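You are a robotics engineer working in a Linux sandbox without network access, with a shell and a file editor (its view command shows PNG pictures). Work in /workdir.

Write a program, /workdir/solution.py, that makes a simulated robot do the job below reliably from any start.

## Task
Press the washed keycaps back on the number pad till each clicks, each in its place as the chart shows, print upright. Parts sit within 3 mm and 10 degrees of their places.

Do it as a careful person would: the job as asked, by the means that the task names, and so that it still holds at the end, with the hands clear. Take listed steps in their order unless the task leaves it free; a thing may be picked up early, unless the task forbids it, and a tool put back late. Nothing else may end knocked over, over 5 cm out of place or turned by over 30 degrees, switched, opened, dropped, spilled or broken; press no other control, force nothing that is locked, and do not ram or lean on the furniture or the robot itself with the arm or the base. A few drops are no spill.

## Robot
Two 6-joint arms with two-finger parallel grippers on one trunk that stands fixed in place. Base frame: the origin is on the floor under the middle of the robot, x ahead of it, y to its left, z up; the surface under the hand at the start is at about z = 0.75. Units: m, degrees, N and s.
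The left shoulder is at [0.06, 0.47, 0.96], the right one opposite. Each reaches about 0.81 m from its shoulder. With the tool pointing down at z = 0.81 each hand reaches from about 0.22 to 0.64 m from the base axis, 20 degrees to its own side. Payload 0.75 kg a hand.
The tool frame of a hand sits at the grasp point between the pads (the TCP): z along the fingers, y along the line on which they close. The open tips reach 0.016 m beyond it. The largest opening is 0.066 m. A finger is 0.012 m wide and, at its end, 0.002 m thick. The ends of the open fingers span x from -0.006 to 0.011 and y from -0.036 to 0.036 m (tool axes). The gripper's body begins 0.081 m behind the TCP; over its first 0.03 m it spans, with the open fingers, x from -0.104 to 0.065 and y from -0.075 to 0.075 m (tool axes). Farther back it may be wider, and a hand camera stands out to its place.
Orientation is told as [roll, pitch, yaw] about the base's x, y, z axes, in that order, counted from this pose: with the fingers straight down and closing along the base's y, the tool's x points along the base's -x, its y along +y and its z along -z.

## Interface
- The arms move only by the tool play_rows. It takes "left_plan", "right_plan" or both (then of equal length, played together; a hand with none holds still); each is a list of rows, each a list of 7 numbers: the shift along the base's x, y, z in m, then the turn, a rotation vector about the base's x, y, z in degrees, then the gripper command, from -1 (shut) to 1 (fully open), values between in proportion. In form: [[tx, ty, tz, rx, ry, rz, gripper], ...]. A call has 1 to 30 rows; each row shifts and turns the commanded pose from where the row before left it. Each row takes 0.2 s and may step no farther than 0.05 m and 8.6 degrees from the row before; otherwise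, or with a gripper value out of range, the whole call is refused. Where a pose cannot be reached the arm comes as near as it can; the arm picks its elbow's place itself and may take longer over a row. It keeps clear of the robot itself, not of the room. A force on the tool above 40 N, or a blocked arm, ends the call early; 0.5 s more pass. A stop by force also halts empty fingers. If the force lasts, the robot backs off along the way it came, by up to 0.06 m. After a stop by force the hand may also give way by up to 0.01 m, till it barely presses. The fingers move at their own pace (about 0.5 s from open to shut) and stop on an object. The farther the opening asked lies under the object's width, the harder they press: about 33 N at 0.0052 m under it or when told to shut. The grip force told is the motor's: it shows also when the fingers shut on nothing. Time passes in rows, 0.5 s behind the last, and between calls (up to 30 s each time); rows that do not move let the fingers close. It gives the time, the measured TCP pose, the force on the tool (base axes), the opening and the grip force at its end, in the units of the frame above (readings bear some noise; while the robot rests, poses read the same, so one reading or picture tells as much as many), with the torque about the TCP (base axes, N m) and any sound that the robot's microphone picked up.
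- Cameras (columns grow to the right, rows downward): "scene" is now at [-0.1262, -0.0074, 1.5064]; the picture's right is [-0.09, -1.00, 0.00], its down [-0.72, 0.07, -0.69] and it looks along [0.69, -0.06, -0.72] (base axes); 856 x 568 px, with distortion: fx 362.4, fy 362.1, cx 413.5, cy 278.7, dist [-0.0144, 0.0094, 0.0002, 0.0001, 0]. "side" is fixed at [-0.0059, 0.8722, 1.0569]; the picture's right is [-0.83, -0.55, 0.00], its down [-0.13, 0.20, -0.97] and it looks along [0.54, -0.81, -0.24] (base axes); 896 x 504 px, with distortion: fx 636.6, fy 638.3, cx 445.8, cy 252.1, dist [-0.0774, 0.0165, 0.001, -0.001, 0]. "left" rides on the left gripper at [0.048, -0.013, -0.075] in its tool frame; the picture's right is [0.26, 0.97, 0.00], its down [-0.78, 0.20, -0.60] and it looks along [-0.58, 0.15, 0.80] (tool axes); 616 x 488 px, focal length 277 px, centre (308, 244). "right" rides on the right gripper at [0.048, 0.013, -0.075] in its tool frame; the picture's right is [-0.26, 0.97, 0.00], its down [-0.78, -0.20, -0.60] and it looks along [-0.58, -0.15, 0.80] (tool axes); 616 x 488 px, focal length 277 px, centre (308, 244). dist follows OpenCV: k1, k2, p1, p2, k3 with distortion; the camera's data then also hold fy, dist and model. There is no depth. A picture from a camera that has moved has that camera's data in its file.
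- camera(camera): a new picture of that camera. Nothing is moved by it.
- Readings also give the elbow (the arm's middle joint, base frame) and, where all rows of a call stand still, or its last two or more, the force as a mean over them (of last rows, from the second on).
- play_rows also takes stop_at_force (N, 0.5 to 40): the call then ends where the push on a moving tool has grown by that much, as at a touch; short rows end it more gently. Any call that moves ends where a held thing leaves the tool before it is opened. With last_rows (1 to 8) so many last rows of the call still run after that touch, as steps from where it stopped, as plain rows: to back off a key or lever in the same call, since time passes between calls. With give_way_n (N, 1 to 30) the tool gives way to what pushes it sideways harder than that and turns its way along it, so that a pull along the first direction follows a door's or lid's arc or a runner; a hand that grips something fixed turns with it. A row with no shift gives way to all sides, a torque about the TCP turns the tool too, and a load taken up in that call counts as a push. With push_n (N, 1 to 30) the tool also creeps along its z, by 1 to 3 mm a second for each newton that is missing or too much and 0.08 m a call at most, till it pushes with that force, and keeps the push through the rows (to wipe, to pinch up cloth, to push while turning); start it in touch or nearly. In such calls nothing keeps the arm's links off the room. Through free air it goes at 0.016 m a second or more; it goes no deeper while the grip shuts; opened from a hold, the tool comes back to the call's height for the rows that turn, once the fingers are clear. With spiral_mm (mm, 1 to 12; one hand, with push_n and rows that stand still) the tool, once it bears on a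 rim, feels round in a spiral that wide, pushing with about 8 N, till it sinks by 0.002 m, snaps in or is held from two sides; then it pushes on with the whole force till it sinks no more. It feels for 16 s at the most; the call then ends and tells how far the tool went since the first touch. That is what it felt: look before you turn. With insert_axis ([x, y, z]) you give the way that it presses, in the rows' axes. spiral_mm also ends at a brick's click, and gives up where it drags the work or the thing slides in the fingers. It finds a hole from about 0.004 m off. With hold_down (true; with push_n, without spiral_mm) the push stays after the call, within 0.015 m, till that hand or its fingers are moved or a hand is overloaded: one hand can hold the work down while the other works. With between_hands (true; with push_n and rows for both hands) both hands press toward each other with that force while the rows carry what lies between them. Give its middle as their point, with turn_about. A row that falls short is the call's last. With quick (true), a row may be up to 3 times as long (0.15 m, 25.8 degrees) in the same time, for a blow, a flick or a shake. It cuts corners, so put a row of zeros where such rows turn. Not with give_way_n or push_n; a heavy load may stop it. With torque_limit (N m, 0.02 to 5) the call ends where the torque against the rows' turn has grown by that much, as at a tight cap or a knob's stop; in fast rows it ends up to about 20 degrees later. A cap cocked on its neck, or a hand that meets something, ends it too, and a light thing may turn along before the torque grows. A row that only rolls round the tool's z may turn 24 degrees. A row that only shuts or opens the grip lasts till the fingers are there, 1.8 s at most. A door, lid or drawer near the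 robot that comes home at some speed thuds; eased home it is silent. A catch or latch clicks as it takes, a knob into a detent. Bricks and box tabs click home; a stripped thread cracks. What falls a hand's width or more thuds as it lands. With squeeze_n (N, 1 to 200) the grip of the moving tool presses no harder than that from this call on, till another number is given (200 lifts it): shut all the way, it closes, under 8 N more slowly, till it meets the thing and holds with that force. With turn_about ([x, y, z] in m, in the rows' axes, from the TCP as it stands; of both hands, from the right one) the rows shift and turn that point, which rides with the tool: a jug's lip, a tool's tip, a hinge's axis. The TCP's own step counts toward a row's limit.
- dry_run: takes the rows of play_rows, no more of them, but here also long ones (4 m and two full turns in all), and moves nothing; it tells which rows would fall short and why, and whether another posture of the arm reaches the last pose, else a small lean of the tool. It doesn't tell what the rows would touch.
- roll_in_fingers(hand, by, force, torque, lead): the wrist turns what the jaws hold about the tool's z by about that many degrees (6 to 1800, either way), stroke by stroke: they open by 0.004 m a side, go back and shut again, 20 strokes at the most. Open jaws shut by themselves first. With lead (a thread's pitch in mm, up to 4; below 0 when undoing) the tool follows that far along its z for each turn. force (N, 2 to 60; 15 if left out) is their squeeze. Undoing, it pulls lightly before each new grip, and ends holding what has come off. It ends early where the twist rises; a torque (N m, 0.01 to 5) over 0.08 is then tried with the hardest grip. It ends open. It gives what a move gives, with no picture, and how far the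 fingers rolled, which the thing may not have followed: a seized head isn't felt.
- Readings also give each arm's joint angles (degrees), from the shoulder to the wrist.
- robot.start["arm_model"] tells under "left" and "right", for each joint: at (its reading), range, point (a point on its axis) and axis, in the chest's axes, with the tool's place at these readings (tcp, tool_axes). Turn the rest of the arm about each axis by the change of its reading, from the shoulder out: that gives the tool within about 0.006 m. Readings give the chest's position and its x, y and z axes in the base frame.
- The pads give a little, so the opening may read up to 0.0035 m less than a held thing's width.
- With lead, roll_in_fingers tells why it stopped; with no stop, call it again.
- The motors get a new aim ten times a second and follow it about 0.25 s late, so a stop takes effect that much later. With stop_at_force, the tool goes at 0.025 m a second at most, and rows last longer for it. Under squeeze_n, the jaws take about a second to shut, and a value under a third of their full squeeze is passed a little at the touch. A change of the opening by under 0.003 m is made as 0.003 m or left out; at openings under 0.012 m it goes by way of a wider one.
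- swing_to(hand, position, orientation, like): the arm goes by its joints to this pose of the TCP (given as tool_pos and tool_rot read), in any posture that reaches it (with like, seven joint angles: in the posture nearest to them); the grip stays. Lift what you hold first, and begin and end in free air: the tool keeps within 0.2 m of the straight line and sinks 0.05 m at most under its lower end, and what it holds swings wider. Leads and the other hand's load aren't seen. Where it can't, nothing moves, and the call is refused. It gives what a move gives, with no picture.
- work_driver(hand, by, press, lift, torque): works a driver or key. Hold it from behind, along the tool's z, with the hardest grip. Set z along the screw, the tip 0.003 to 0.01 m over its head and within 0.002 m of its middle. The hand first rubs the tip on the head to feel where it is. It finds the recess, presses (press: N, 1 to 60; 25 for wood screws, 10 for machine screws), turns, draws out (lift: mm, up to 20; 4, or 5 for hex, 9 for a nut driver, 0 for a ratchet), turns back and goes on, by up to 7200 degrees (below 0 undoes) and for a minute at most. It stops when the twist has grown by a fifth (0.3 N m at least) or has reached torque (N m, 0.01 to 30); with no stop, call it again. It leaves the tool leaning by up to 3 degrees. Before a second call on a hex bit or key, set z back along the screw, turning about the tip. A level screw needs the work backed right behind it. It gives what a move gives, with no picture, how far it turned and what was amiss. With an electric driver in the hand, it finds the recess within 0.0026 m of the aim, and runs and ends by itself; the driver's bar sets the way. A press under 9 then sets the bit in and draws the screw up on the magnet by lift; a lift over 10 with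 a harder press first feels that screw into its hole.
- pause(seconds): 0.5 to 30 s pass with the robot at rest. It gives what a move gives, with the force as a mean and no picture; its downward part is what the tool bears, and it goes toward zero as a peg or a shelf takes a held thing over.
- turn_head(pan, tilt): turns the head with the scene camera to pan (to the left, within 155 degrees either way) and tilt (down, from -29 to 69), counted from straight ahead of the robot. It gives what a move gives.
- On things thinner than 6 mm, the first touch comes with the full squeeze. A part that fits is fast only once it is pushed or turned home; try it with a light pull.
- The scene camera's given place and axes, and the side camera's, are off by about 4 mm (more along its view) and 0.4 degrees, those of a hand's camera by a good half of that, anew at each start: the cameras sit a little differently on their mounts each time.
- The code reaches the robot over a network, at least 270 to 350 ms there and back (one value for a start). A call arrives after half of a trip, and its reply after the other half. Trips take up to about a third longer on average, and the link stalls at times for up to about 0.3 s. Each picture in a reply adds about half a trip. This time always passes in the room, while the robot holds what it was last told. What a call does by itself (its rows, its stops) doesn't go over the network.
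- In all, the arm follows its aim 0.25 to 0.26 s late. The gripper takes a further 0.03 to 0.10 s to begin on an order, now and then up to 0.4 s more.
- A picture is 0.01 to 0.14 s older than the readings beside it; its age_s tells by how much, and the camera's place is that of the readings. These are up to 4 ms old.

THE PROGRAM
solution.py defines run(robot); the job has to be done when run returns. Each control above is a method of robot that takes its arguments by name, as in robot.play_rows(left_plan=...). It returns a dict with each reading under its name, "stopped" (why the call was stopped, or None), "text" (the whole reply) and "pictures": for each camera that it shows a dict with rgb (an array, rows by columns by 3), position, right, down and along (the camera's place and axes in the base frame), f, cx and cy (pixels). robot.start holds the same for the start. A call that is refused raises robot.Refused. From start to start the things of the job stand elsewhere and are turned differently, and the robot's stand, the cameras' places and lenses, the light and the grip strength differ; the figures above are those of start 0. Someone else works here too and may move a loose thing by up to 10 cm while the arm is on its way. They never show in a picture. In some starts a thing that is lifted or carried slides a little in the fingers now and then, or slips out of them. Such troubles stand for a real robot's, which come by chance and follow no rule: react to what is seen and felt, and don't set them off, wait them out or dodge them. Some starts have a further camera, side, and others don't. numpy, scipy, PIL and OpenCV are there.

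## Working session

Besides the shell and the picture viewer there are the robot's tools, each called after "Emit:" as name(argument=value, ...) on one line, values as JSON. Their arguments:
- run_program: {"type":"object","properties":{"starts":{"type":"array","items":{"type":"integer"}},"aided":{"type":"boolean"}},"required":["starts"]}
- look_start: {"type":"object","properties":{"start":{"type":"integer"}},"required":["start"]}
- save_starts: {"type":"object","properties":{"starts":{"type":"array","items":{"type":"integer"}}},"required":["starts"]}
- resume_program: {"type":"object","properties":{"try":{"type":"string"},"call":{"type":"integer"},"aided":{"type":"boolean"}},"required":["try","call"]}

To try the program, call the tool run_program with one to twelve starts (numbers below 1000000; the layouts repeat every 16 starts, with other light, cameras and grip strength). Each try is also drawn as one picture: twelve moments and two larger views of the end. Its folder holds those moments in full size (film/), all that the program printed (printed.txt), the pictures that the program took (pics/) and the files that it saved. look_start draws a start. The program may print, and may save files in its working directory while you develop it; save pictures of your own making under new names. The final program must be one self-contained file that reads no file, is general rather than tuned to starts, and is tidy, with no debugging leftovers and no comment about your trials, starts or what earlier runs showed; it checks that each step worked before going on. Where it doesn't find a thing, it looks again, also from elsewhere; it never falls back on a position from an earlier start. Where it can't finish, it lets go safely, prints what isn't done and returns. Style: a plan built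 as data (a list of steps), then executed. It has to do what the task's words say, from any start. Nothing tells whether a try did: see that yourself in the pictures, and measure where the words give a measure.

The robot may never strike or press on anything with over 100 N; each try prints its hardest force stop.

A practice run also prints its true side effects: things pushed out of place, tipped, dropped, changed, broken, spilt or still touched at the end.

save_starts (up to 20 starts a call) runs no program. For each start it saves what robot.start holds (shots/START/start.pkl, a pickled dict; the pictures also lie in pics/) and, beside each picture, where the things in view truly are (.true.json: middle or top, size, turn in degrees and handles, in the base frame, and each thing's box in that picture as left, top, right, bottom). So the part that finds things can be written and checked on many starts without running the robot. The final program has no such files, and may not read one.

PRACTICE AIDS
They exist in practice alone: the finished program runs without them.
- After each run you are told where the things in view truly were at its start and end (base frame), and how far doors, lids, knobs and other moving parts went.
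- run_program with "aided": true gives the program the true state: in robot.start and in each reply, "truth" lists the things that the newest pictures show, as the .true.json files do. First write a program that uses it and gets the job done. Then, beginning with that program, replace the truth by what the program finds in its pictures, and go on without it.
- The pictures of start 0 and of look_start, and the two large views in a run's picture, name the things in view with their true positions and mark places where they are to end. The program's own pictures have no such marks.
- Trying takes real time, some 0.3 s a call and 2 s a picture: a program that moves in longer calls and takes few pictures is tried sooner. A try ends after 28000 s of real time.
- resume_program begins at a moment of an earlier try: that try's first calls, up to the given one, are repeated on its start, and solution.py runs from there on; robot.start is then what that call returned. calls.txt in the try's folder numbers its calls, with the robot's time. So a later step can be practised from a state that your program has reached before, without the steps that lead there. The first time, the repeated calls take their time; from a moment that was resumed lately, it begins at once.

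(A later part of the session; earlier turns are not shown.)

```bash
cd /workdir && ls && wc -l s/*.py && cat build.sh && cat s/head.py s/dbg.py s/geo.py s/parts.py
```

```text
a1.py
a2.py
a3.py
a4.py
an4.py
body.py
build.sh
cal1.py
cal2.py
cal3.py
cal4.py
cap0.py
capviews.pkl
capviews2.pkl
dev.py
ds.py
ds2.py
e1.py
ed.py
fing.py
geo0.py
kin0.py
lib.py
lib0.py
lib1.py
lib2.py
lib3.py
lint.py
mkleg.py
mont.py
montage.py
padcases.pkl
padviews.pkl
pics
plt.py
rect.py
runs
s
s_021
s_025
s_038
shots
sm.sh
solution.py
start0
stiff.py
sweep.py
sweep2.py
sysid.py
sysid2.py
sysid3.py
t1.py
t10.py
t11.py
t12.py
t13.py
t14.py
t15.py
t16.py
t17.py
t18.py
t19.py
t2.py
t20.py
t21.py
t22.py
t23.py
t3.py
t4.py
t5.py
t6.py
t7.py
t8.py
t9.py
tpl0.pkl
tpl0.py
tpl1.py
v
x
  229 s/arm.py
   35 s/dbg.py
   63 s/geo.py
   11 s/head.py
  658 s/job.py
   50 s/legends.py
   98 s/parts.py
   94 s/plan.py
   47 s/scene.py
  477 s/see.py
 1762 total
#!/bin/bash
# usage: build.sh [extra file]   (FINAL=1 strips the debug lines)
cd /workdir; P="s/head.py s/dbg.py s/geo.py s/parts.py s/legends.py s/see.py s/scene.py s/arm.py s/plan.py s/job.py $1"
if [ -n "$FINAL" ]; then cat $P | grep -v '#dbg$' > solution.py; else cat $P > solution.py; fi
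python3 lint.py && wc -l solution.py
import base64
import collections
import copy
import itertools
import zlib

import cv2
import numpy as np
from numpy.linalg import inv, norm
from scipy.ndimage import gaussian_filter
from scipy.spatial.transform import Rotation
import pickle, builtins, time as _time  #dbg
np.set_printoptions(suppress=True, linewidth=200, precision=2)  #dbg
cv2.setNumThreads(1)  #dbg
_T0 = _time.time()  #dbg
def dbg(*a):  #dbg
    with open('dbg.txt', 'a') as f: builtins.print(*a, file=f)  #dbg
_LOOKS = [0]  #dbg
def log(kind, **kw):  #dbg
    if kind == 'look':  #dbg
        kw['sum'] = int(kw.pop('rgb').sum()); _LOOKS[0] += 1; dbg('    look', _LOOKS[0], kw['hand'], 't=%d' % (_time.time() - _T0))  #dbg
    with open('log.pkl', 'ab') as f: pickle.dump(dict(kind=kind, **kw), f)  #dbg
_CALLS = [0]  #dbg
class Counting:  #dbg
    def __init__(self, robot): self._r = robot; self.start = robot.start; self.Refused = robot.Refused  #dbg
    def __getattr__(self, name):  #dbg
        def call(**kw):  #dbg
            _CALLS[0] += 1; return getattr(self._r, name)(**kw)  #dbg
        return call  #dbg
def checkpoint(job):  #dbg
    state = {k: v for k, v in job.__dict__.items() if k not in ('robot', 'arms')}  #dbg
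    for k, v in state.items():  #dbg
        if isinstance(v, Arm): state[k] = ('ARM', v.hand)  #dbg
        if isinstance(v, dict) and v and isinstance(next(iter(v)), Arm): state[k] = {('ARM', a.hand): p for a, p in v.items()}  #dbg
    arms = [{k: v for k, v in a.__dict__.items() if k not in ('robot', 'reply')} for a in job.arms]  #dbg
    with open('states.pkl', 'ab') as f: f.write(zlib.compress(pickle.dumps((_CALLS[0], state, arms)), 1).hex().encode() + b'\n')  #dbg
    return _CALLS[0]  #dbg
def restore(robot, folder, call):  #dbg
    states = [pickle.loads(zlib.decompress(bytes.fromhex(l))) for l in open('/workdir/runs/%s/states.pkl' % folder)]  #dbg
    _CALLS[0], state, arms = [s for s in states if s[0] == call][-1]  #dbg
    now = robot.start; robot.start = pickle.load(open('/workdir/shots/0/start.pkl', 'rb'))  #dbg
    job = Job(robot); robot.start = now  #dbg
    for a, d in zip(job.arms, arms): a.__dict__.update(d)  #dbg
    arm = lambda k: job.arms[k[1] == 'right'] if isinstance(k, tuple) and k[:1] == ('ARM',) else k  #dbg
    for k, v in state.items(): setattr(job, k, {arm(a): p for a, p in v.items()} if isinstance(v, dict) else arm(v) if isinstance(v, tuple) and isinstance(v[0], str) else v)  #dbg
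    return job  #dbg

# ---------------------------------------------------------------- poses (4 x 4 matrices, mm)

def turn(axis, angle):
    """Turn about a coordinate axis by an angle, or an array of angles, in radians."""
    angle = np.asarray(angle, float)
    pose = np.zeros(angle.shape + (4, 4))
    i, j = (axis + 1) % 3, (axis + 2) % 3
    pose[..., axis, axis] = pose[..., 3, 3] = 1
    pose[..., i, i] = pose[..., j, j] = np.cos(angle)
    pose[..., j, i] = np.sin(angle)
    pose[..., i, j] = -np.sin(angle)
    return pose


def roll(degrees):
    return turn(0, np.radians(degrees))


def pitch(degrees):
    return turn(1, np.radians(degrees))


def yaw(degrees):
    return turn(2, np.radians(degrees))


def shift(x, y, z):
    pose = np.eye(4)
    pose[:3, 3] = x, y, z
    return pose


def from_vector(vector):
    """Pose from a rotation vector in degrees followed by a shift."""
    pose = shift(*vector[3:])
    pose[:3, :3] = Rotation.from_rotvec(vector[:3], degrees=True).as_matrix()
    return pose


def to_vector(pose):
    return np.r_[Rotation.from_matrix(pose[:3, :3]).as_rotvec(degrees=True), pose[:3, 3]]


def carry(pose, points):
    return points @ pose[:3, :3].T + pose[:3, 3]


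def heading(pose):
    return np.degrees(np.arctan2(pose[1, 0], pose[0, 0]))


def angle_between(a, b):
    return np.degrees(np.arccos(np.clip(np.sum(a * b, -1), -1, 1)))


def levelled(pose, z):
    return shift(*pose[:2, 3], z) @ yaw(heading(pose))


def box(xs, ys, zs):
    return np.array(list(itertools.product(xs, ys, zs)), float)


# ---------------------------------------------------------------- the pad and its caps

# The chart: column, row (from the lamp's end), width and height of each key, in keys.
CHART = {
    'lock': (0, 0, 1, 1), 'slash': (1, 0, 1, 1), 'star': (2, 0, 1, 1), 'minus': (3, 0, 1, 1),
    'seven': (0, 1, 1, 1), 'eight': (1, 1, 1, 1), 'nine': (2, 1, 1, 1), 'plus': (3, 1.5, 1, 2),
    'four': (0, 2, 1, 1), 'five': (1, 2, 1, 1), 'six': (2, 2, 1, 1),
    'one': (0, 3, 1, 1), 'two': (1, 3, 1, 1), 'three': (2, 3, 1, 1), 'enter': (3, 3.5, 1, 2),
    'zero': (0.5, 4, 2, 1), 'dot': (2, 4, 1, 1),
}
GREY_CAPS = ('lock', 'slash', 'star', 'minus', 'plus')  # these have white print
KEY_PITCH = 19.05

# A cap's frame lies in the middle of its top, with y towards the top of the print. Its profile
# is half width, depth under the top and corner radius.
CAP_PROFILE = [(6.45, 0, 1.2), (7.24, 0.89, 1.7), (8.66, 6.56, 1.1), (9.02, 12.36, 1.1)]
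CAP_HEIGHT = 12.36

# The pad's frame lies in the middle of the keys, with y towards the lamp. Heights in that frame:
PAD_FOOT, CASE_TOP, STEM_FOOT, STEM_TOP, SEATED_TOP = -21.8, -4.8, 0.9, 4.4, 13.18
CASE = box((-45.75, 45.75), (-55.3, 63.3), (-6.3, PAD_FOOT))


def place(key, z=SEATED_TOP):
    """Where a key belongs, in the pad's frame."""
    column, row = CHART[key][:2]
    return shift((column - 1.5) * KEY_PITCH, (2 - row) * KEY_PITCH, z)


def stretch(key):
    """By how much a cap's half width and half height exceed those of a single key."""
    return (np.array(CHART[key][2:]) - 1) * KEY_PITCH / 2


def cap_shape(key):
    points = []
    for half, depth, radius in CAP_PROFILE:
        for quarter, side in enumerate([(1, 1), (-1, 1), (-1, -1), (1, -1)]):
            for angle in np.radians(90 * quarter + np.array([0, 30, 60, 90])):
                corner = side * (half - radius + stretch(key))
                points.append([*(corner + radius * np.array([np.cos(angle), np.sin(angle)])), -depth])
    return np.array(points)


SHAPES = {key: cap_shape(key) for key in CHART}


def colour_of(key):
    return 'grey' if key in GREY_CAPS else 'orange' if key == 'enter' else 'cream'


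def relief(points, seated):
    """The height of the pad under points in its frame, with a little to spare; beside it, far down."""
    halves, depths, _ = np.transpose(CAP_PROFILE)
    on_case = np.all((points[..., :2] > CASE.min(0)[:2] - 1) & (points[..., :2] < CASE.max(0)[:2] + 1), -1)
    heights = np.where(on_case, CASE_TOP, 2 * PAD_FOOT)
    for key in CHART:
        offsets = abs(points - place(key)[:3, 3])[..., :2]
        if key in seated:
            over = SEATED_TOP - np.interp(np.max(offsets - stretch(key), -1) - 0.5, halves, depths, right=np.inf)
        else:
            over = np.interp(offsets.max(-1), (4, 5, 8), (STEM_TOP, STEM_FOOT, STEM_FOOT), right=-np.inf)
        heights = np.maximum(heights, over)
    return heights


def resting(key, cap, z):
    """The same pose of a cap with its lowest point at a height."""
    return shift(0, 0, z - carry(cap, SHAPES[key])[:, 2].min()) @ cap


def is_upright(cap):
    return cap[2, 2] > 0.8


def lies(key):
    """The ways in which a cap can rest, around its middle, each with the turn after which it looks the same."""
    centred = shift(0, 0, CAP_HEIGHT / 2)
    if not stretch(key).any():
        return [(centred, 90), (pitch(180) @ centred, 90), (pitch(97) @ centred, 360)]
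    return [(centred, 180), (pitch(180) @ centred, 180), (pitch(97) @ centred, 360), (roll(97) @ centred, 360)]


def middle_of(cap):
    return carry(cap, np.array([0, 0, -7]))


def stance(key, cap):
    """The pose that an upright cap in the same place would have. If the cap lies on its side or its back,
    turning it about the y axis of that pose rights it."""
    if is_upright(cap):
        return cap
    across = min(cap[:3, :2].T, key=lambda axis: abs(axis[2]) + 0.1 * abs(axis[0]) - abs(axis @ cap[:3, :2] @ stretch(key)) / 40)
    along = np.cross(across, [0, 0, 1])
    along *= -1 if along @ (cap[:3, 2] - [0.3, 0, 0]) > 0 else 1
    foot = carry(cap, SHAPES[key])[:, 2].min()
    return shift(*middle_of(cap)[:2], foot + CAP_HEIGHT + 1) @ turn(2, np.arctan2(along[1], along[0]))
```

```bash
cd /workdir && cat s/see.py
```

```text
# ---------------------------------------------------------------- measuring in pictures

FOCAL, CENTRE = 277.3, np.array([307.5, 243.5])
SCALE = 4  # pixels per mm of patterns


class View:
    """A picture of a hand camera, its pose, the table's colour in it, and the pixels that nothing hides."""

    def __init__(self, rgb, pose, white):
        self.rgb, self.white = rgb.astype(np.float32), white
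        self.grey = self.rgb @ np.float32([0.5, 0.3, 0.2])
        self.red = self.rgb[..., 0] - self.rgb[..., 1:].mean(2)
        # Shadows blur a cap's outline in brightness, but hardly in hue.
        self.hues = self.rgb @ np.float32([[0.3, 1.5, 1.8], [0.3, 1.5, -1.8], [0.3, -3, 0]])
        self.pose, self.to_camera = pose, inv(pose)
        self.free = np.pad(np.ones(np.subtract(self.grey.shape, 6), np.float32), 3)

    def project(self, pose, points):
        seen = carry(self.to_camera @ pose, points)
        return seen[..., :2] / np.maximum(seen[..., 2:], 5) * FOCAL + CENTRE

    def on_plane(self, pixels, z):
        rays = np.concatenate([(pixels - CENTRE) / FOCAL, np.ones_like(pixels[..., :1])], -1) @ self.pose[:3, :3].T
        return self.pose[:3, 3] + rays * (z - self.pose[2, 3]) / np.minimum(rays[..., 2:], -0.05)

    def sharpness(self, pose):
        """Pixels per mm at a pose."""
        return FOCAL / max((self.to_camera @ pose)[2, 3], 5)

    def without(self, solids, margin=2):
        """The same view with the outlines of convex solids (pose, points) hidden."""
        view = copy.copy(self)
        view.free = self.free.copy()
        for pose, points in solids:
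            hull = cv2.convexHull(np.round(self.project(pose, points)).astype(np.int32))
            cv2.fillConvexPoly(view.free, hull, 0)
            cv2.polylines(view.free, [hull], True, 0, 2 * margin)
        return view

    def shows(self, pixels):
        return sample(self.free, pixels, cv2.INTER_LINEAR) > 0.99


def sample(image, pixels, how=cv2.INTER_CUBIC):
    pixels = pixels.astype(np.float32)
    if pixels.ndim == 2:
        return sample(image, pixels[None], how)[0]
    return cv2.remap(image, pixels, None, how, borderMode=cv2.BORDER_REPLICATE)


def grid(half_x, half_y, scale=SCALE):
    """Points of a level patch, in the order of a picture's pixels."""
    nx, ny = round(half_x * scale), round(half_y * scale)
    x, y = np.meshgrid(np.arange(-nx, nx + 1) / scale, np.arange(ny, -ny - 1, -1) / scale)
    return np.stack([x, y, 0 * x], -1)


def blur(image, sigma):
    return cv2.GaussianBlur(image, (0, 0), sigma) if sigma > 0.2 else image


def correlate(image, pattern, mask, grain=2.0):
    """Normalised correlation of a masked pattern with every part of an image."""
    mask = mask.astype(np.float32)
    count = mask.sum()
    pattern = ((pattern - (pattern * mask).sum() / count) * mask).astype(np.float32)
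    image = image - image.mean()
    match, total, squares = (cv2.matchTemplate(a, b, cv2.TM_CCORR)
                             for a, b in [(image, pattern), (image, mask), (image * image, mask)])
    spread = np.maximum(squares - total ** 2 / count, 0) + grain ** 2 * count
    return match / np.sqrt(spread * (np.sum(pattern ** 2) + 1e-6))


def peak(scores, scale):
    """The best score and its offset from the middle, in mm."""
    i, j = np.unravel_index(scores[1:-1, 1:-1].argmax(), np.subtract(scores.shape, 2))
    p = scores[i:i + 3, j:j + 3]
    mixed = (p[2, 2] + p[0, 0] - p[0, 2] - p[2, 0]) / 4
    bend = np.array([[p[1, 0] - 2 * p[1, 1] + p[1, 2], mixed], [mixed, p[0, 1] - 2 * p[1, 1] + p[2, 1]]])
    slope = np.array([p[1, 2] - p[1, 0], p[2, 1] - p[0, 1]]) / 2
    dx, dy = np.clip(-np.linalg.lstsq(bend, slope, rcond=None)[0], -1, 1)
    return p[1, 1], np.array([j + 1 + dx - (scores.shape[1] - 1) / 2, (scores.shape[0] - 1) / 2 - i - 1 - dy, 0]) / scale


def outline(view, pose, shape, spacing=2.5):
    """Points along the visible outline of a convex shape, with their pixels and outward normals."""
    corners = view.project(pose, shape)
    first = cv2.convexHull(corners.astype(np.float32), returnPoints=False).ravel()
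    second = np.roll(first, -1)
    along = corners[second] - corners[first]
    lengths = np.minimum(norm(along, axis=1), 2000) + 1e-9
    ends = np.cumsum(lengths)
    marks = np.arange(0, ends[-1], spacing)
    side = np.searchsorted(ends, marks)
    share = ((ends[side] - marks) / lengths[side])[:, None]
    points = shape[first[side]] * share + shape[second[side]] * (1 - share)
    pixels = view.project(pose, points)
    normals = along[side, ::-1] * [1, -1] / lengths[side, None]
    normals *= np.sign(np.sum((pixels - corners.mean(0)) * normals, 1))[:, None]
    seen = view.shows(pixels)
    return points[seen], pixels[seen], normals[seen]


def inset(corners, pixels):
    """How far pixels lie inside the convex outline of some corners."""
    hull = cv2.convexHull(corners.astype(np.float32))[:, 0]
    normals = (np.roll(hull, -1, 0) - hull)[:, ::-1] * [-1, 1]
    normals /= norm(normals, axis=1)[:, None] + 1e-9
    return np.min(pixels @ normals.T - np.sum(hull * normals, 1), -1)


def find_edges(image, pixels, normals, reach, sign=0):
    """The clearest edge within reach along each normal (sign 1: brighter outside) and its strength."""
    steps = np.arange(-reach - 1.5, reach + 1.6, 0.25)
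    across = pixels[:, None] + steps[:, None] * normals[:, None]
    profiles = sum(sample(image, across + k * normals[:, None, ::-1] * [1, -1]) for k in (-1, 0, 1)) / 3
    slopes = 4 * gaussian_filter(profiles.reshape(len(pixels), len(steps), -1), (0, 2, 0), (0, 1, 0), mode='nearest')
    strength = sign * slopes.mean(2) if sign else norm(slopes, axis=2)
    rows = np.arange(len(pixels))
    best = (strength * np.exp(-0.5 * (steps / (1.5 * reach)) ** 2))[:, 5:-5].argmax(1) + 5
    for _ in range(3):
        before, here, after = (strength[rows, best + k] for k in (-1, 0, 1))
        best = np.clip(best + (after > here) - (before > here), 4, len(steps) - 5)
    before, here, after = (strength[rows, best + k] for k in (-1, 0, 1))
    offsets = steps[best] + 0.25 * np.clip((before - after) / (2 * (before - 2 * here + after) - 1e-9), -1, 1)
    return offsets, here


def adjust(view, pose, clues, prior, spread):
    """The pose that best meets the clues and the prior. A clue (points, directions, pixels) says that
    the points show at the pixels as far as the directions go; these are scaled by 1 / error."""
    points, directions, pixels = (np.concatenate(part) for part in zip(*clues))
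    weight = np.diag(1 / np.square(spread, dtype=float))
    for _ in range(4):
        relative = view.to_camera @ pose
        seen = carry(relative, points)
        depth = np.maximum(seen[:, 2:], 5)
        misses = np.sum((seen[:, :2] / depth * FOCAL + CENTRE - pixels) * directions, 1)
        pull = np.c_[directions, -np.sum(directions * seen[:, :2] / depth, 1)] * FOCAL / depth @ relative[:3, :3]
        slopes = np.c_[np.radians(np.cross(points, pull)), pull]
        trusted = slopes.T / (1 + (misses / 1.5) ** 2)
        step = np.linalg.solve(trusted @ slopes + weight, trusted @ misses + weight @ to_vector(inv(prior) @ pose))
        pose = pose @ from_vector(-step)
    return pose


def outline_clue(view, pose, shape, reach):
    """The edges found along a shape's outline, and the share of the outline that lies on one."""
    points, pixels, normals = outline(view, pose, shape)
    if len(points) < 8:
        return (points, normals, pixels), 0.0
    offsets, strength = find_edges(view.hues, pixels, normals, reach)
    trust = np.clip(strength / 10, 0, 1) / max(0.3, reach / 6)
    clue = points, normals * trust[:, None], pixels + (offsets - 0.12)[:, None] * normals
    return clue, np.mean((abs(offsets) < 0.8) & (strength > 3))


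# ---------------------------------------------------------------- finding caps

PRINT_HALF = 6.25
SHADE = 1.2 * SCALE  # shadows change more slowly than over this many pixels
INK = np.frombuffer(zlib.decompress(base64.b85decode(''.join(PACKED_LEGENDS.split()))), np.uint8)
LEGENDS = {key: ink.astype(np.float32) * (0.25 if key in GREY_CAPS else -0.16)
           for key, ink in zip(CHART, INK.reshape(-1, 51, 51))}


def print_middle(key):
    """The middle of the square that holds the print, which on long caps is at the left or top end."""
    return shift(*stretch(key) * [-1, 1], 0)


def legend(key, sharpness, scale=SCALE):
    """A cap's print as it looks in a picture with that many pixels per mm."""
    softer = 0.55 * np.sqrt(max(min(sharpness, scale) ** -2 - 3.0 ** -2, 0))
    return sample(blur(LEGENDS[key], softer * SCALE), 25 + grid(PRINT_HALF, PRINT_HALF, scale)[..., :2] * [SCALE, -SCALE])


def evened(patch, seen):
    """The seen pixels of a patch, with the shadows taken out."""
    weights = seen.astype(np.float32)
    return (patch * blur(weights, SHADE) / (blur(patch * weights, SHADE) + 1e-6) - 1)[seen]


def legend_clue(view, key, pose):
    """What the print says about a cap's pose, and how well it matches there."""
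    points = carry(print_middle(key), grid(PRINT_HALF, PRINT_HALF))
    pixels = view.project(pose, points)
    seen = view.shows(pixels) & (inset(view.project(pose, SHAPES[key]), pixels) > 1.5)
    pattern = legend(key, view.sharpness(pose))
    if abs(pattern[seen]).sum() < 0.4 * abs(pattern).sum():
        return (np.zeros((0, 3)), np.zeros((0, 2)), np.zeros((0, 2))), 0.0
    image, ink = evened(sample(view.grey, pixels), seen), evened(1 + pattern, seen)
    match = image @ ink / np.sqrt((image @ image + 1e-4 * len(image)) * (ink @ ink))
    contrast = abs(pattern).max()
    misses = (image / max(image @ ink / (ink @ ink), 0.2) - ink) / contrast
    steps = np.array([pixels[26, 25] - pixels[25, 25], pixels[25, 26] - pixels[25, 25]])
    slopes = np.stack(np.gradient(pattern / contrast / blur(1 + pattern, SHADE)), -1)[seen]
    steep = norm(slopes, axis=1) > 0.05
    slopes = slopes[steep] @ np.linalg.pinv(steps).T
    targets = pixels[seen][steep] - slopes * (misses[steep] / (np.sum(slopes ** 2, 1) + 1e-9))[:, None]
    return (points[seen][steep], slopes / 0.25, targets), match


def fit_cap(view, key, pose, prior, spread):
    """Refine a cap's pose, at first without changing its height much. Gives the pose, the match of the
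    print and that of the outline."""
    for reach in (4, 4, 3, 2, 1.5, 1.5):
        ink, match = legend_clue(view, key, pose)
        edges, share = outline_clue(view, pose, SHAPES[key], reach)
        pose = adjust(view, pose, [ink, edges], prior, np.minimum(spread, [90, 90, 90, 90, 90, 1 if reach > 3 else 90]))
    return pose, match, share


def scan(view, image, patterns, near, radius, scale, angles):
    """Search an image for square patterns, in the plane of a pose and within a radius of it.
    Gives for each pattern its distinct likely poses, the best first."""
    size = len(patterns[0])
    points = grid(radius + size / scale / 2, radius + size / scale / 2, scale)
    inner = np.s_[size // 2:-(size // 2), size // 2:-(size // 2)]
    within = norm(points[inner], axis=2) <= radius
    image = blur(image, 0.4 * view.sharpness(near) / scale)
    hints = [[] for _ in patterns]
    for angle in angles:
        frame = near @ yaw(angle)
        pixels = view.project(frame, points)
        patch = sample(image, pixels, cv2.INTER_LINEAR)
        mean, squares, seen = (cv2.blur(a, (size, size))[inner]
                               for a in (patch, patch * patch, view.shows(pixels).astype(np.float32)))
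        weight = within * (seen > 0.55) / np.sqrt(np.maximum(squares - mean ** 2, 0) + 16)
        for pattern, found in zip(patterns, hints):
            pattern = ((pattern - pattern.mean()) / (pattern.std() * pattern.size)).astype(np.float32)
            _, score, _, (j, i) = cv2.minMaxLoc(cv2.matchTemplate(patch, pattern, cv2.TM_CCORR) * weight)
            found.append((score, frame @ shift(*points[inner][i, j])))
    result = []
    for found in hints:
        result.append([])
        for score, pose in sorted(found, key=lambda hint: -hint[0])[:20]:
            if score > 0.35 and all(norm(to_vector(inv(other) @ pose) / [25, 25, 25, 6, 6, 6]) > 1 for _, other in result[-1]):
                result[-1].append((score, pose))
    return result


def legend_hints(view, keys, near, radius, swing=180):
    """Likely keys and their poses by the print alone, the best first."""
    patterns = [legend(key, view.sharpness(near), 2) for key in keys]
    found = scan(view, view.grey, patterns, near, radius + 10, 2, np.arange(-swing, swing + 1, 10)[:36])
    hints = [(score, key, pose @ inv(print_middle(key)))
             for key, poses in zip(keys, found) for score, pose in poses[:6 if key in GREY_CAPS else 2]]
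    return [(key, pose) for _, key, pose in sorted(hints, key=lambda hint: -hint[0])]


def read_print(view, key, pose):
    """The print that best matches on a cap of this key's colour and shape: its match, key and quarter turn."""
    return max((fit_print(view, other, pose @ yaw(quarter), (0.1, 0.1, 1, 0.5, 0.5, 0.1), 3)[1], other, quarter)
               for other in CHART for quarter in range(0, 360, 90)
               if colour_of(other) == colour_of(key) and np.all(np.roll(stretch(other), quarter // 90) == stretch(key)))


def find_caps(view, keys, near, radius, swing=180, spread=(3, 3, 30, 30, 30, 10)):
    """Poses of the face-up caps within a radius of a pose and turned from it by swing degrees at most."""
    fits = []
    for key, hint in legend_hints(view, keys, near, radius, swing):
        if any(quality > 1.2 and (key == other or norm((pose - hint)[:2, 3]) < 15) for quality, other, pose, _, _ in fits):
            continue
        pose, match, share = fit_cap(view, key, hint, hint, spread)
        if (match > 0.72 and share > 0.5 and angle_between(pose[:3, 2], near[:3, 2]) < 4 * spread[0]
                and abs(pose[2, 3] - near[2, 3]) < 18 and (match > 0.92 or read_print(view, key, pose)[1:] == (key, 0))):
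            fits.append((match + 0.3 * share, key, pose, match, share))
    found = {}
    for _, key, pose, match, share in sorted(fits, key=lambda fit: -fit[0]):
        if key not in found and all(norm((other - pose)[:2, 3]) > 15 for other in found.values()):
            found[key] = pose
            dbg('      found', key, 'match %.2f share %.2f sharp %.1f' % (match, share, view.sharpness(pose)), to_vector(pose))  #dbg
    return found


def fit_print(view, key, pose, spread, rounds=5):
    """Refine a cap's pose by its print alone. Gives the pose and the match."""
    prior = pose
    for _ in range(rounds):
        ink, match = legend_clue(view, key, pose)
        pose = adjust(view, pose, [ink], prior, spread)
    return pose, match


# ---------------------------------------------------------------- finding caps that have tumbled

def likeness(view, key):
    """How much each pixel has a cap's colour, from 0 to 1. Shadows hardly change how warm a colour is."""
    logs = np.log(blur(view.rgb / view.white, 0.7) + 0.04)
    warmth, light = logs @ [0.5, 0.5, -1], logs.mean(2)
    tests = {'grey': [(-light - 0.4) / 0.25, (warmth + 0.23) / 0.12, (0.12 - warmth) / 0.05],
             'cream': [(warmth - 0.03) / 0.09, (0.5 - warmth) / 0.1], 'orange': [(warmth - 0.3) / 0.2]}
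    return (np.clip(np.min(tests[colour_of(key)], 0), 0, 1) * view.free).astype(np.float32)


def blobs(view, key, point, radius):
    """Points of the table, within a radius of one, where something has a cap's colour and about its size."""
    points = grid(radius + 20, radius + 20, 0.5) + [*point, TABLE + 10]
    patch = sample(blur(likeness(view, key), 1), view.project(np.eye(4), points), cv2.INTER_LINEAR)
    standing_out = blur(patch, 2.5) - blur(patch, 9)
    peaks = (standing_out == cv2.dilate(standing_out, np.ones((9, 9)))) & (standing_out > 0.25)
    return sorted((peak for peak in points[peaks, :2] if norm(peak - point) < radius), key=lambda peak: norm(peak - point))


def silhouette(view, colour, pose, shape, reach):
    """How well a shape's outline parts a colour from the others, and its level shift, within reach pixels,
    by which it does so best."""
    corners = view.project(pose, shape)
    spans = [np.arange(low - 8 - reach, high + 8 + reach) for low, high in zip(corners.min(0), corners.max(0))]
    pixels = np.stack(np.meshgrid(*spans), -1)
    depth = inset(corners, pixels[reach:-reach, reach:-reach])
    inner, outer = (np.maximum(np.tanh(side * depth), 0) * np.exp(-abs(depth) / 3) for side in (1, -1))
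    weights = (inner / inner.sum() - outer / outer.sum()).astype(np.float32)
    _, score, _, best = cv2.minMaxLoc(cv2.matchTemplate(sample(colour, pixels, cv2.INTER_LINEAR), weights, cv2.TM_CCORR))
    middle = carry(pose, shape.mean(0))
    return score, shift(*view.on_plane(view.project(pose, shape.mean(0)) + best - reach, middle[2]) - middle)


def fit_lying(view, key, cap, spread):
    """Refine by its outline the pose of a cap that rests on a level face. Gives the pose and how well it fits."""
    prior = frame = shift(*middle_of(cap))
    lie = inv(frame) @ cap
    for reach in (4, 3, 3, 2, 1.5, 1.5):
        edges, share = outline_clue(view, frame, carry(lie, SHAPES[key]), reach)
        frame = adjust(view, frame, [edges], prior, (1.5, 1.5, 15, spread, spread, spread))
    return frame @ lie, share


def follow_lying(view, key, cap, reach):
    """The pose of a tumbled cap that shows within reach pixels of a known pose, or None."""
    score, moved = silhouette(view, likeness(view, key), cap, SHAPES[key], reach)
    cap, share = fit_lying(view, key, moved @ cap, reach / 6)
    dbg('      follow %.2f %.2f' % (score, share), moved[:2, 3], to_vector(cap))  #dbg
    return cap if score > 0.35 and share > 0.5 else None


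def find_lying(view, key, point):
    """The cap of this key's colour and shape at a point of the table, whichever face it rests on, as {key: pose}.
    If its print does not show, it is taken for this key."""
    colour, hints, fits = likeness(view, key), [], []
    for lie, period in lies(key):
        poses = [resting(key, shift(*point, 0) @ yaw(angle) @ lie, TABLE + 2) for angle in range(0, period, 15)]
        scores, shifts = zip(*[silhouette(view, colour, pose, SHAPES[key], 20) for pose in poses])
        hints += [(scores[i] + is_upright(pose), shifts[i] @ pose) for i, pose in enumerate(poses)
                  if scores[i] >= max(scores[i - 1], scores[(i + 1) % len(poses)], 0.35)]
    for _, hint in sorted(hints, key=lambda hint: -hint[0])[:7]:
        pose, share = fit_lying(view, key, hint, 6)
        if is_upright(pose):
            _, other, quarter = read_print(view, key, pose)
            pose, match, _ = fit_cap(view, other, pose @ yaw(quarter), pose @ yaw(quarter), (3, 3, 10, 5, 5, 5))
            dbg('      reads', other, '%.2f' % match)  #dbg
            if match > 0.72:
                return {other: pose}
        elif share > 0.6:
            fits.append((silhouette(view, colour, pose, SHAPES[key], 1)[0] + 0.3 * share, pose))
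    score, pose = max(fits, key=lambda fit: fit[0], default=(0, None))
    dbg('      lying', key, *['| %.2f t%d h%d z%d' % (a, angle_between(p[:3, 2], np.eye(3)[2]), heading(stance(key, p)), carry(p, SHAPES[key])[:, 2].min()) for a, p in sorted(fits, key=lambda fit: -fit[0])[:3]])  #dbg
    return {key: pose} if score > 0.78 else {}


# ---------------------------------------------------------------- finding the pad

STEM_HALF = 5.5


def stem(eye):
    """How red a bare switch looks from a point, in the plane of the foot of its cross."""
    x, y, _ = np.moveaxis(grid(STEM_HALF, STEM_HALF, 2 * SCALE), -1, 0)

    def cross(height):
        a, b = abs(x + height * eye[0] / eye[2]), abs(y + height * eye[1] / eye[2])
        return (np.maximum(a, b) < 2.05) & (np.minimum(a, b) < 0.6)

    look = np.clip((3.6 - abs(x)) * 8 + 0.5, 0, 1) * np.clip((2.8 - abs(y)) * 8 + 0.5, 0, 1)
    look[np.any([cross(height) for height in np.linspace(0, STEM_TOP - STEM_FOOT, 10)], 0)] = 0.35
    look[cross(STEM_TOP - STEM_FOOT)] = 1
    return blur(look, 2.5)[::2, ::2]


def seated_solids(pad, seated):
    return [(pad @ place(key), SHAPES[key]) for key in seated]


def key_marks(view, pad, seated, reach):
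    """For each key in sight: how well its print or its stem matches, a point of it and its pixel."""
    between = view.without(seated_solids(pad, seated), 1)
    marks = {}
    for key in CHART:
        if key in seated:
            frame, half, source, image = place(key) @ print_middle(key), PRINT_HALF, view, view.grey
        else:
            frame, half, source, image = place(key, STEM_FOOT), STEM_HALF, between, view.red
        pose = pad @ frame
        seen = source.shows(view.project(pose, grid(half, half)))
        if seen.mean() < 0.5:
            continue
        pattern = legend(key, view.sharpness(pose)) if key in seated else stem((inv(pose) @ view.pose)[:3, 3])
        if abs(pattern[seen]).sum() > 0.85 * abs(pattern).sum():
            patch = sample(image, view.project(pose, grid(half + reach, half + reach)))
            score, offset = peak(correlate(patch, pattern, seen), SCALE)
            marks[key] = score, frame[:3, 3], view.project(pose, offset)
    return marks


def fit_pad(view, pad, seated, spread=(2, 2, 4, 6, 6, 6), reach=6):
    """Refine the pad's pose. Gives the pose and how many keys bear it out, or 0 if the pad is not there.
    Prints count double, since stems are all alike."""
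    prior = pad
    for reach, error in ((reach, 1.5), (2, 0.4), (1, 0.15)):
        marks = key_marks(view, pad, seated, reach)
        good = {key: (point, pixel) for key, (score, point, pixel) in marks.items() if score > 0.7}
        if not good:
            return pad, 0
        clues = [(np.array([point, point]), np.eye(2) / error, np.array([pixel, pixel])) for point, pixel in good.values()]
        pad = adjust(view, pad, clues, prior, spread)
    agreed = [key for key, (point, pixel) in good.items() if norm(view.project(pad, point) - pixel) < 1]
    _, pixels, normals = outline(view.without(seated_solids(pad, seated)), pad, CASE, 6)
    on_edge = find_edges(view.rgb, pixels, normals, 2 * view.sharpness(pad))[1] > 8 if len(pixels) > 20 else [True]
    dbg('      pad', len(agreed), 'of', len(marks), 'score %.2f edge %.2f/%d' % (np.median([marks[k][0] for k in good]), np.mean(on_edge), len(pixels)), to_vector(inv(prior) @ pad))  #dbg
    if len(agreed) < max(0.6 * len(marks), 2) or np.mean(on_edge) < 0.55:
        return pad, 0
    return pad, sum(1 + (key in seated) for key in agreed)


def find_pad(view, near, radius, seated):
    """The pad's pose, searched for within a radius of a pose, or None."""
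    hints = []
    bare = [key for key in CHART if key not in seated]
    if len(bare) > 5:
        points = grid(50, 50, 0.6)
        spots = sum(np.exp(-np.sum((points - place(key, 0)[:3, 3]) ** 2, -1) / 25) for key in bare)
        crimson = np.maximum(view.red - abs(view.rgb[..., 1] - view.rgb[..., 2]), 0)
        hints += [pose for _, pose in scan(view, crimson, [spots], near, radius, 0.6, range(0, 360, 4))[0][:4]]
    if seated:
        boldest = sorted(seated, key=lambda key: (key in GREY_CAPS, -abs(LEGENDS[key]).sum()))[:6]
        for key, pose in legend_hints(view, boldest, near @ shift(0, 0, SEATED_TOP), radius + 45)[:6]:
            hints.append(fit_print(view, key, pose, (1, 1, 20, 20, 20, 5))[0] @ inv(place(key)))
    fits = [fit_pad(view, hint, seated, (3, 3, 10, 20, 20, 10)) for hint in hints]
    pad, count = max(fits, key=lambda fit: fit[1], default=(None, 0))
    return pad if count >= 8 else None


def oddness(view, key, pad, seated, caps):
    """How much each pixel speaks for (1) or against (-1) a stray cap, given the pad and the known caps."""
    alike = [(pose, SHAPES[other]) for other, pose in (caps | {other: pad @ place(other) for other in seated}).items()
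             if colour_of(other) == colour_of(key)]
    colour = likeness(view, key)
    unexplained = view.without(alike + [(pad, CASE), (pad @ shift(0, 0, 2), CASE)] * (key in GREY_CAPS), 3).free
    evidence = (colour * (1 + unexplained) - 1) * view.free
    for score, point, _ in key_marks(view, pad, seated, 1).values():
        middle = np.round(view.project(pad, point)).astype(int).tolist()
        cv2.circle(evidence, middle, round(5 * view.sharpness(pad)), float(np.clip(5 * (0.7 - score), -1, 1)), -1)
    return evidence


def find_stray(sights, key, points, seated, caps):
    """Which of some points in the pad's frame is the middle of a stray cap, or None.
    The sights are views from several sides, each with the pad's pose in it."""
    scores = np.mean([sample(blur(oddness(view, key, pad, seated, caps), 4 * view.sharpness(pad)),
                             view.project(pad, points), cv2.INTER_LINEAR) for view, pad in sights], 0)
    best = scores > scores.max() - 0.05
    best &= norm(points - points.reshape(-1, 3)[scores.argmax()], axis=-1) < 20
    dbg('      stray %.2f' % scores.max(), points[best].mean(0))  #dbg
    return points[best].mean(0) if scores.max() > 0.1 else None


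def height_on_stem(view, key, pad):
    """How high over its seat a cap lies loose on its stem, or None if it is not on it."""
    near = pad @ place(key, SEATED_TOP + 2)
    cap, match, share = fit_cap(view, key, near, near, (8, 8, 5, 1.5, 1.5, 2))
    off = to_vector(inv(pad @ place(key)) @ cap)
    dbg('    ON STEM %.2f %.2f' % (match, share), off)  #dbg
    if match > 0.7 and norm(off[:3]) < 15 and norm(off[3:5]) < 2.5 and off[5] < 6:
        return np.clip(off[5], 1, 4)
```

```bash
cd /workdir && cat s/scene.py
```

```text
# ---------------------------------------------------------------- the table from the head camera

TABLE = 750
MAP_SCALE = 0.5
MAP = grid(350, 800, MAP_SCALE) + [550, 0, TABLE]


def top_view(picture):
    """The head camera's picture laid out on the table, and where it has any."""
    axes = np.array([picture['right'], picture['down'], picture['along']])
    seen = (MAP - 1000 * np.array(picture['position'])) @ axes.T
    flat = seen[..., :2] / np.maximum(seen[..., 2:], 1)
    x, y = np.moveaxis(flat, -1, 0)
    k1, k2, p1, p2, k3 = picture.get('dist', np.zeros(5))
    r2 = x * x + y * y
    flat = flat * (1 + r2 * (k1 + r2 * (k2 + r2 * k3)))[..., None]
    flat += np.stack([2 * p1 * x * y + p2 * (r2 + 2 * x * x), 2 * p2 * x * y + p1 * (r2 + 2 * y * y)], -1)
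    pixels = flat * [picture['f'], picture.get('fy', picture['f'])] + [picture['cx'], picture['cy']]
    inside = (r2 < 4) & np.all((pixels >= 0) & (pixels < picture['rgb'].shape[1::-1]), -1)
    return sample(picture['rgb'].astype(np.float32), pixels, cv2.INTER_LINEAR), inside


def patches(mask):
    """The table points of each connected patch of a mask, the largest first."""
    count, labels = cv2.connectedComponents(mask.astype(np.uint8))
    return sorted((MAP[labels == label, :2].astype(np.float32) for label in range(1, count)), key=len, reverse=True)


def overview(picture):
    """The corners of each tray, the middle of the pad if its red stems show, and for each point of
    the map how far the bare table reaches around it."""
    top, inside = top_view(picture)
    grey = top.mean(2)
    white = np.median(top[inside & (grey > np.percentile(grey[inside], 70))], 0)
    red, green, blue = np.moveaxis(blur(top / white, 1), -1, 0)
    total = red + green + blue + 0.1
    bluish = inside & ((blue - red) / total > 0.1) & (total < 1.8)
    bluish = cv2.morphologyEx(bluish.astype(np.uint8), cv2.MORPH_OPEN, np.ones((5, 5)))
    trays = [cv2.boxPoints(cv2.minAreaRect(patch)) for patch in patches(bluish)[:2]
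             if len(patch) > 15000 * MAP_SCALE ** 2]
    crimson = inside & ((red - green - abs(green - blue)) / total > 0.04) & (total < 1.2)
    stems = patches(cv2.morphologyEx(crimson.astype(np.uint8), cv2.MORPH_CLOSE, np.ones((11, 11))))
    pad = stems[0].mean(0) if stems and len(stems[0]) > 1200 * MAP_SCALE ** 2 else None
    room = cv2.distanceTransform((inside & (total > 1.8)).astype(np.uint8), cv2.DIST_L2, 5) / MAP_SCALE
    return trays, pad, room
```

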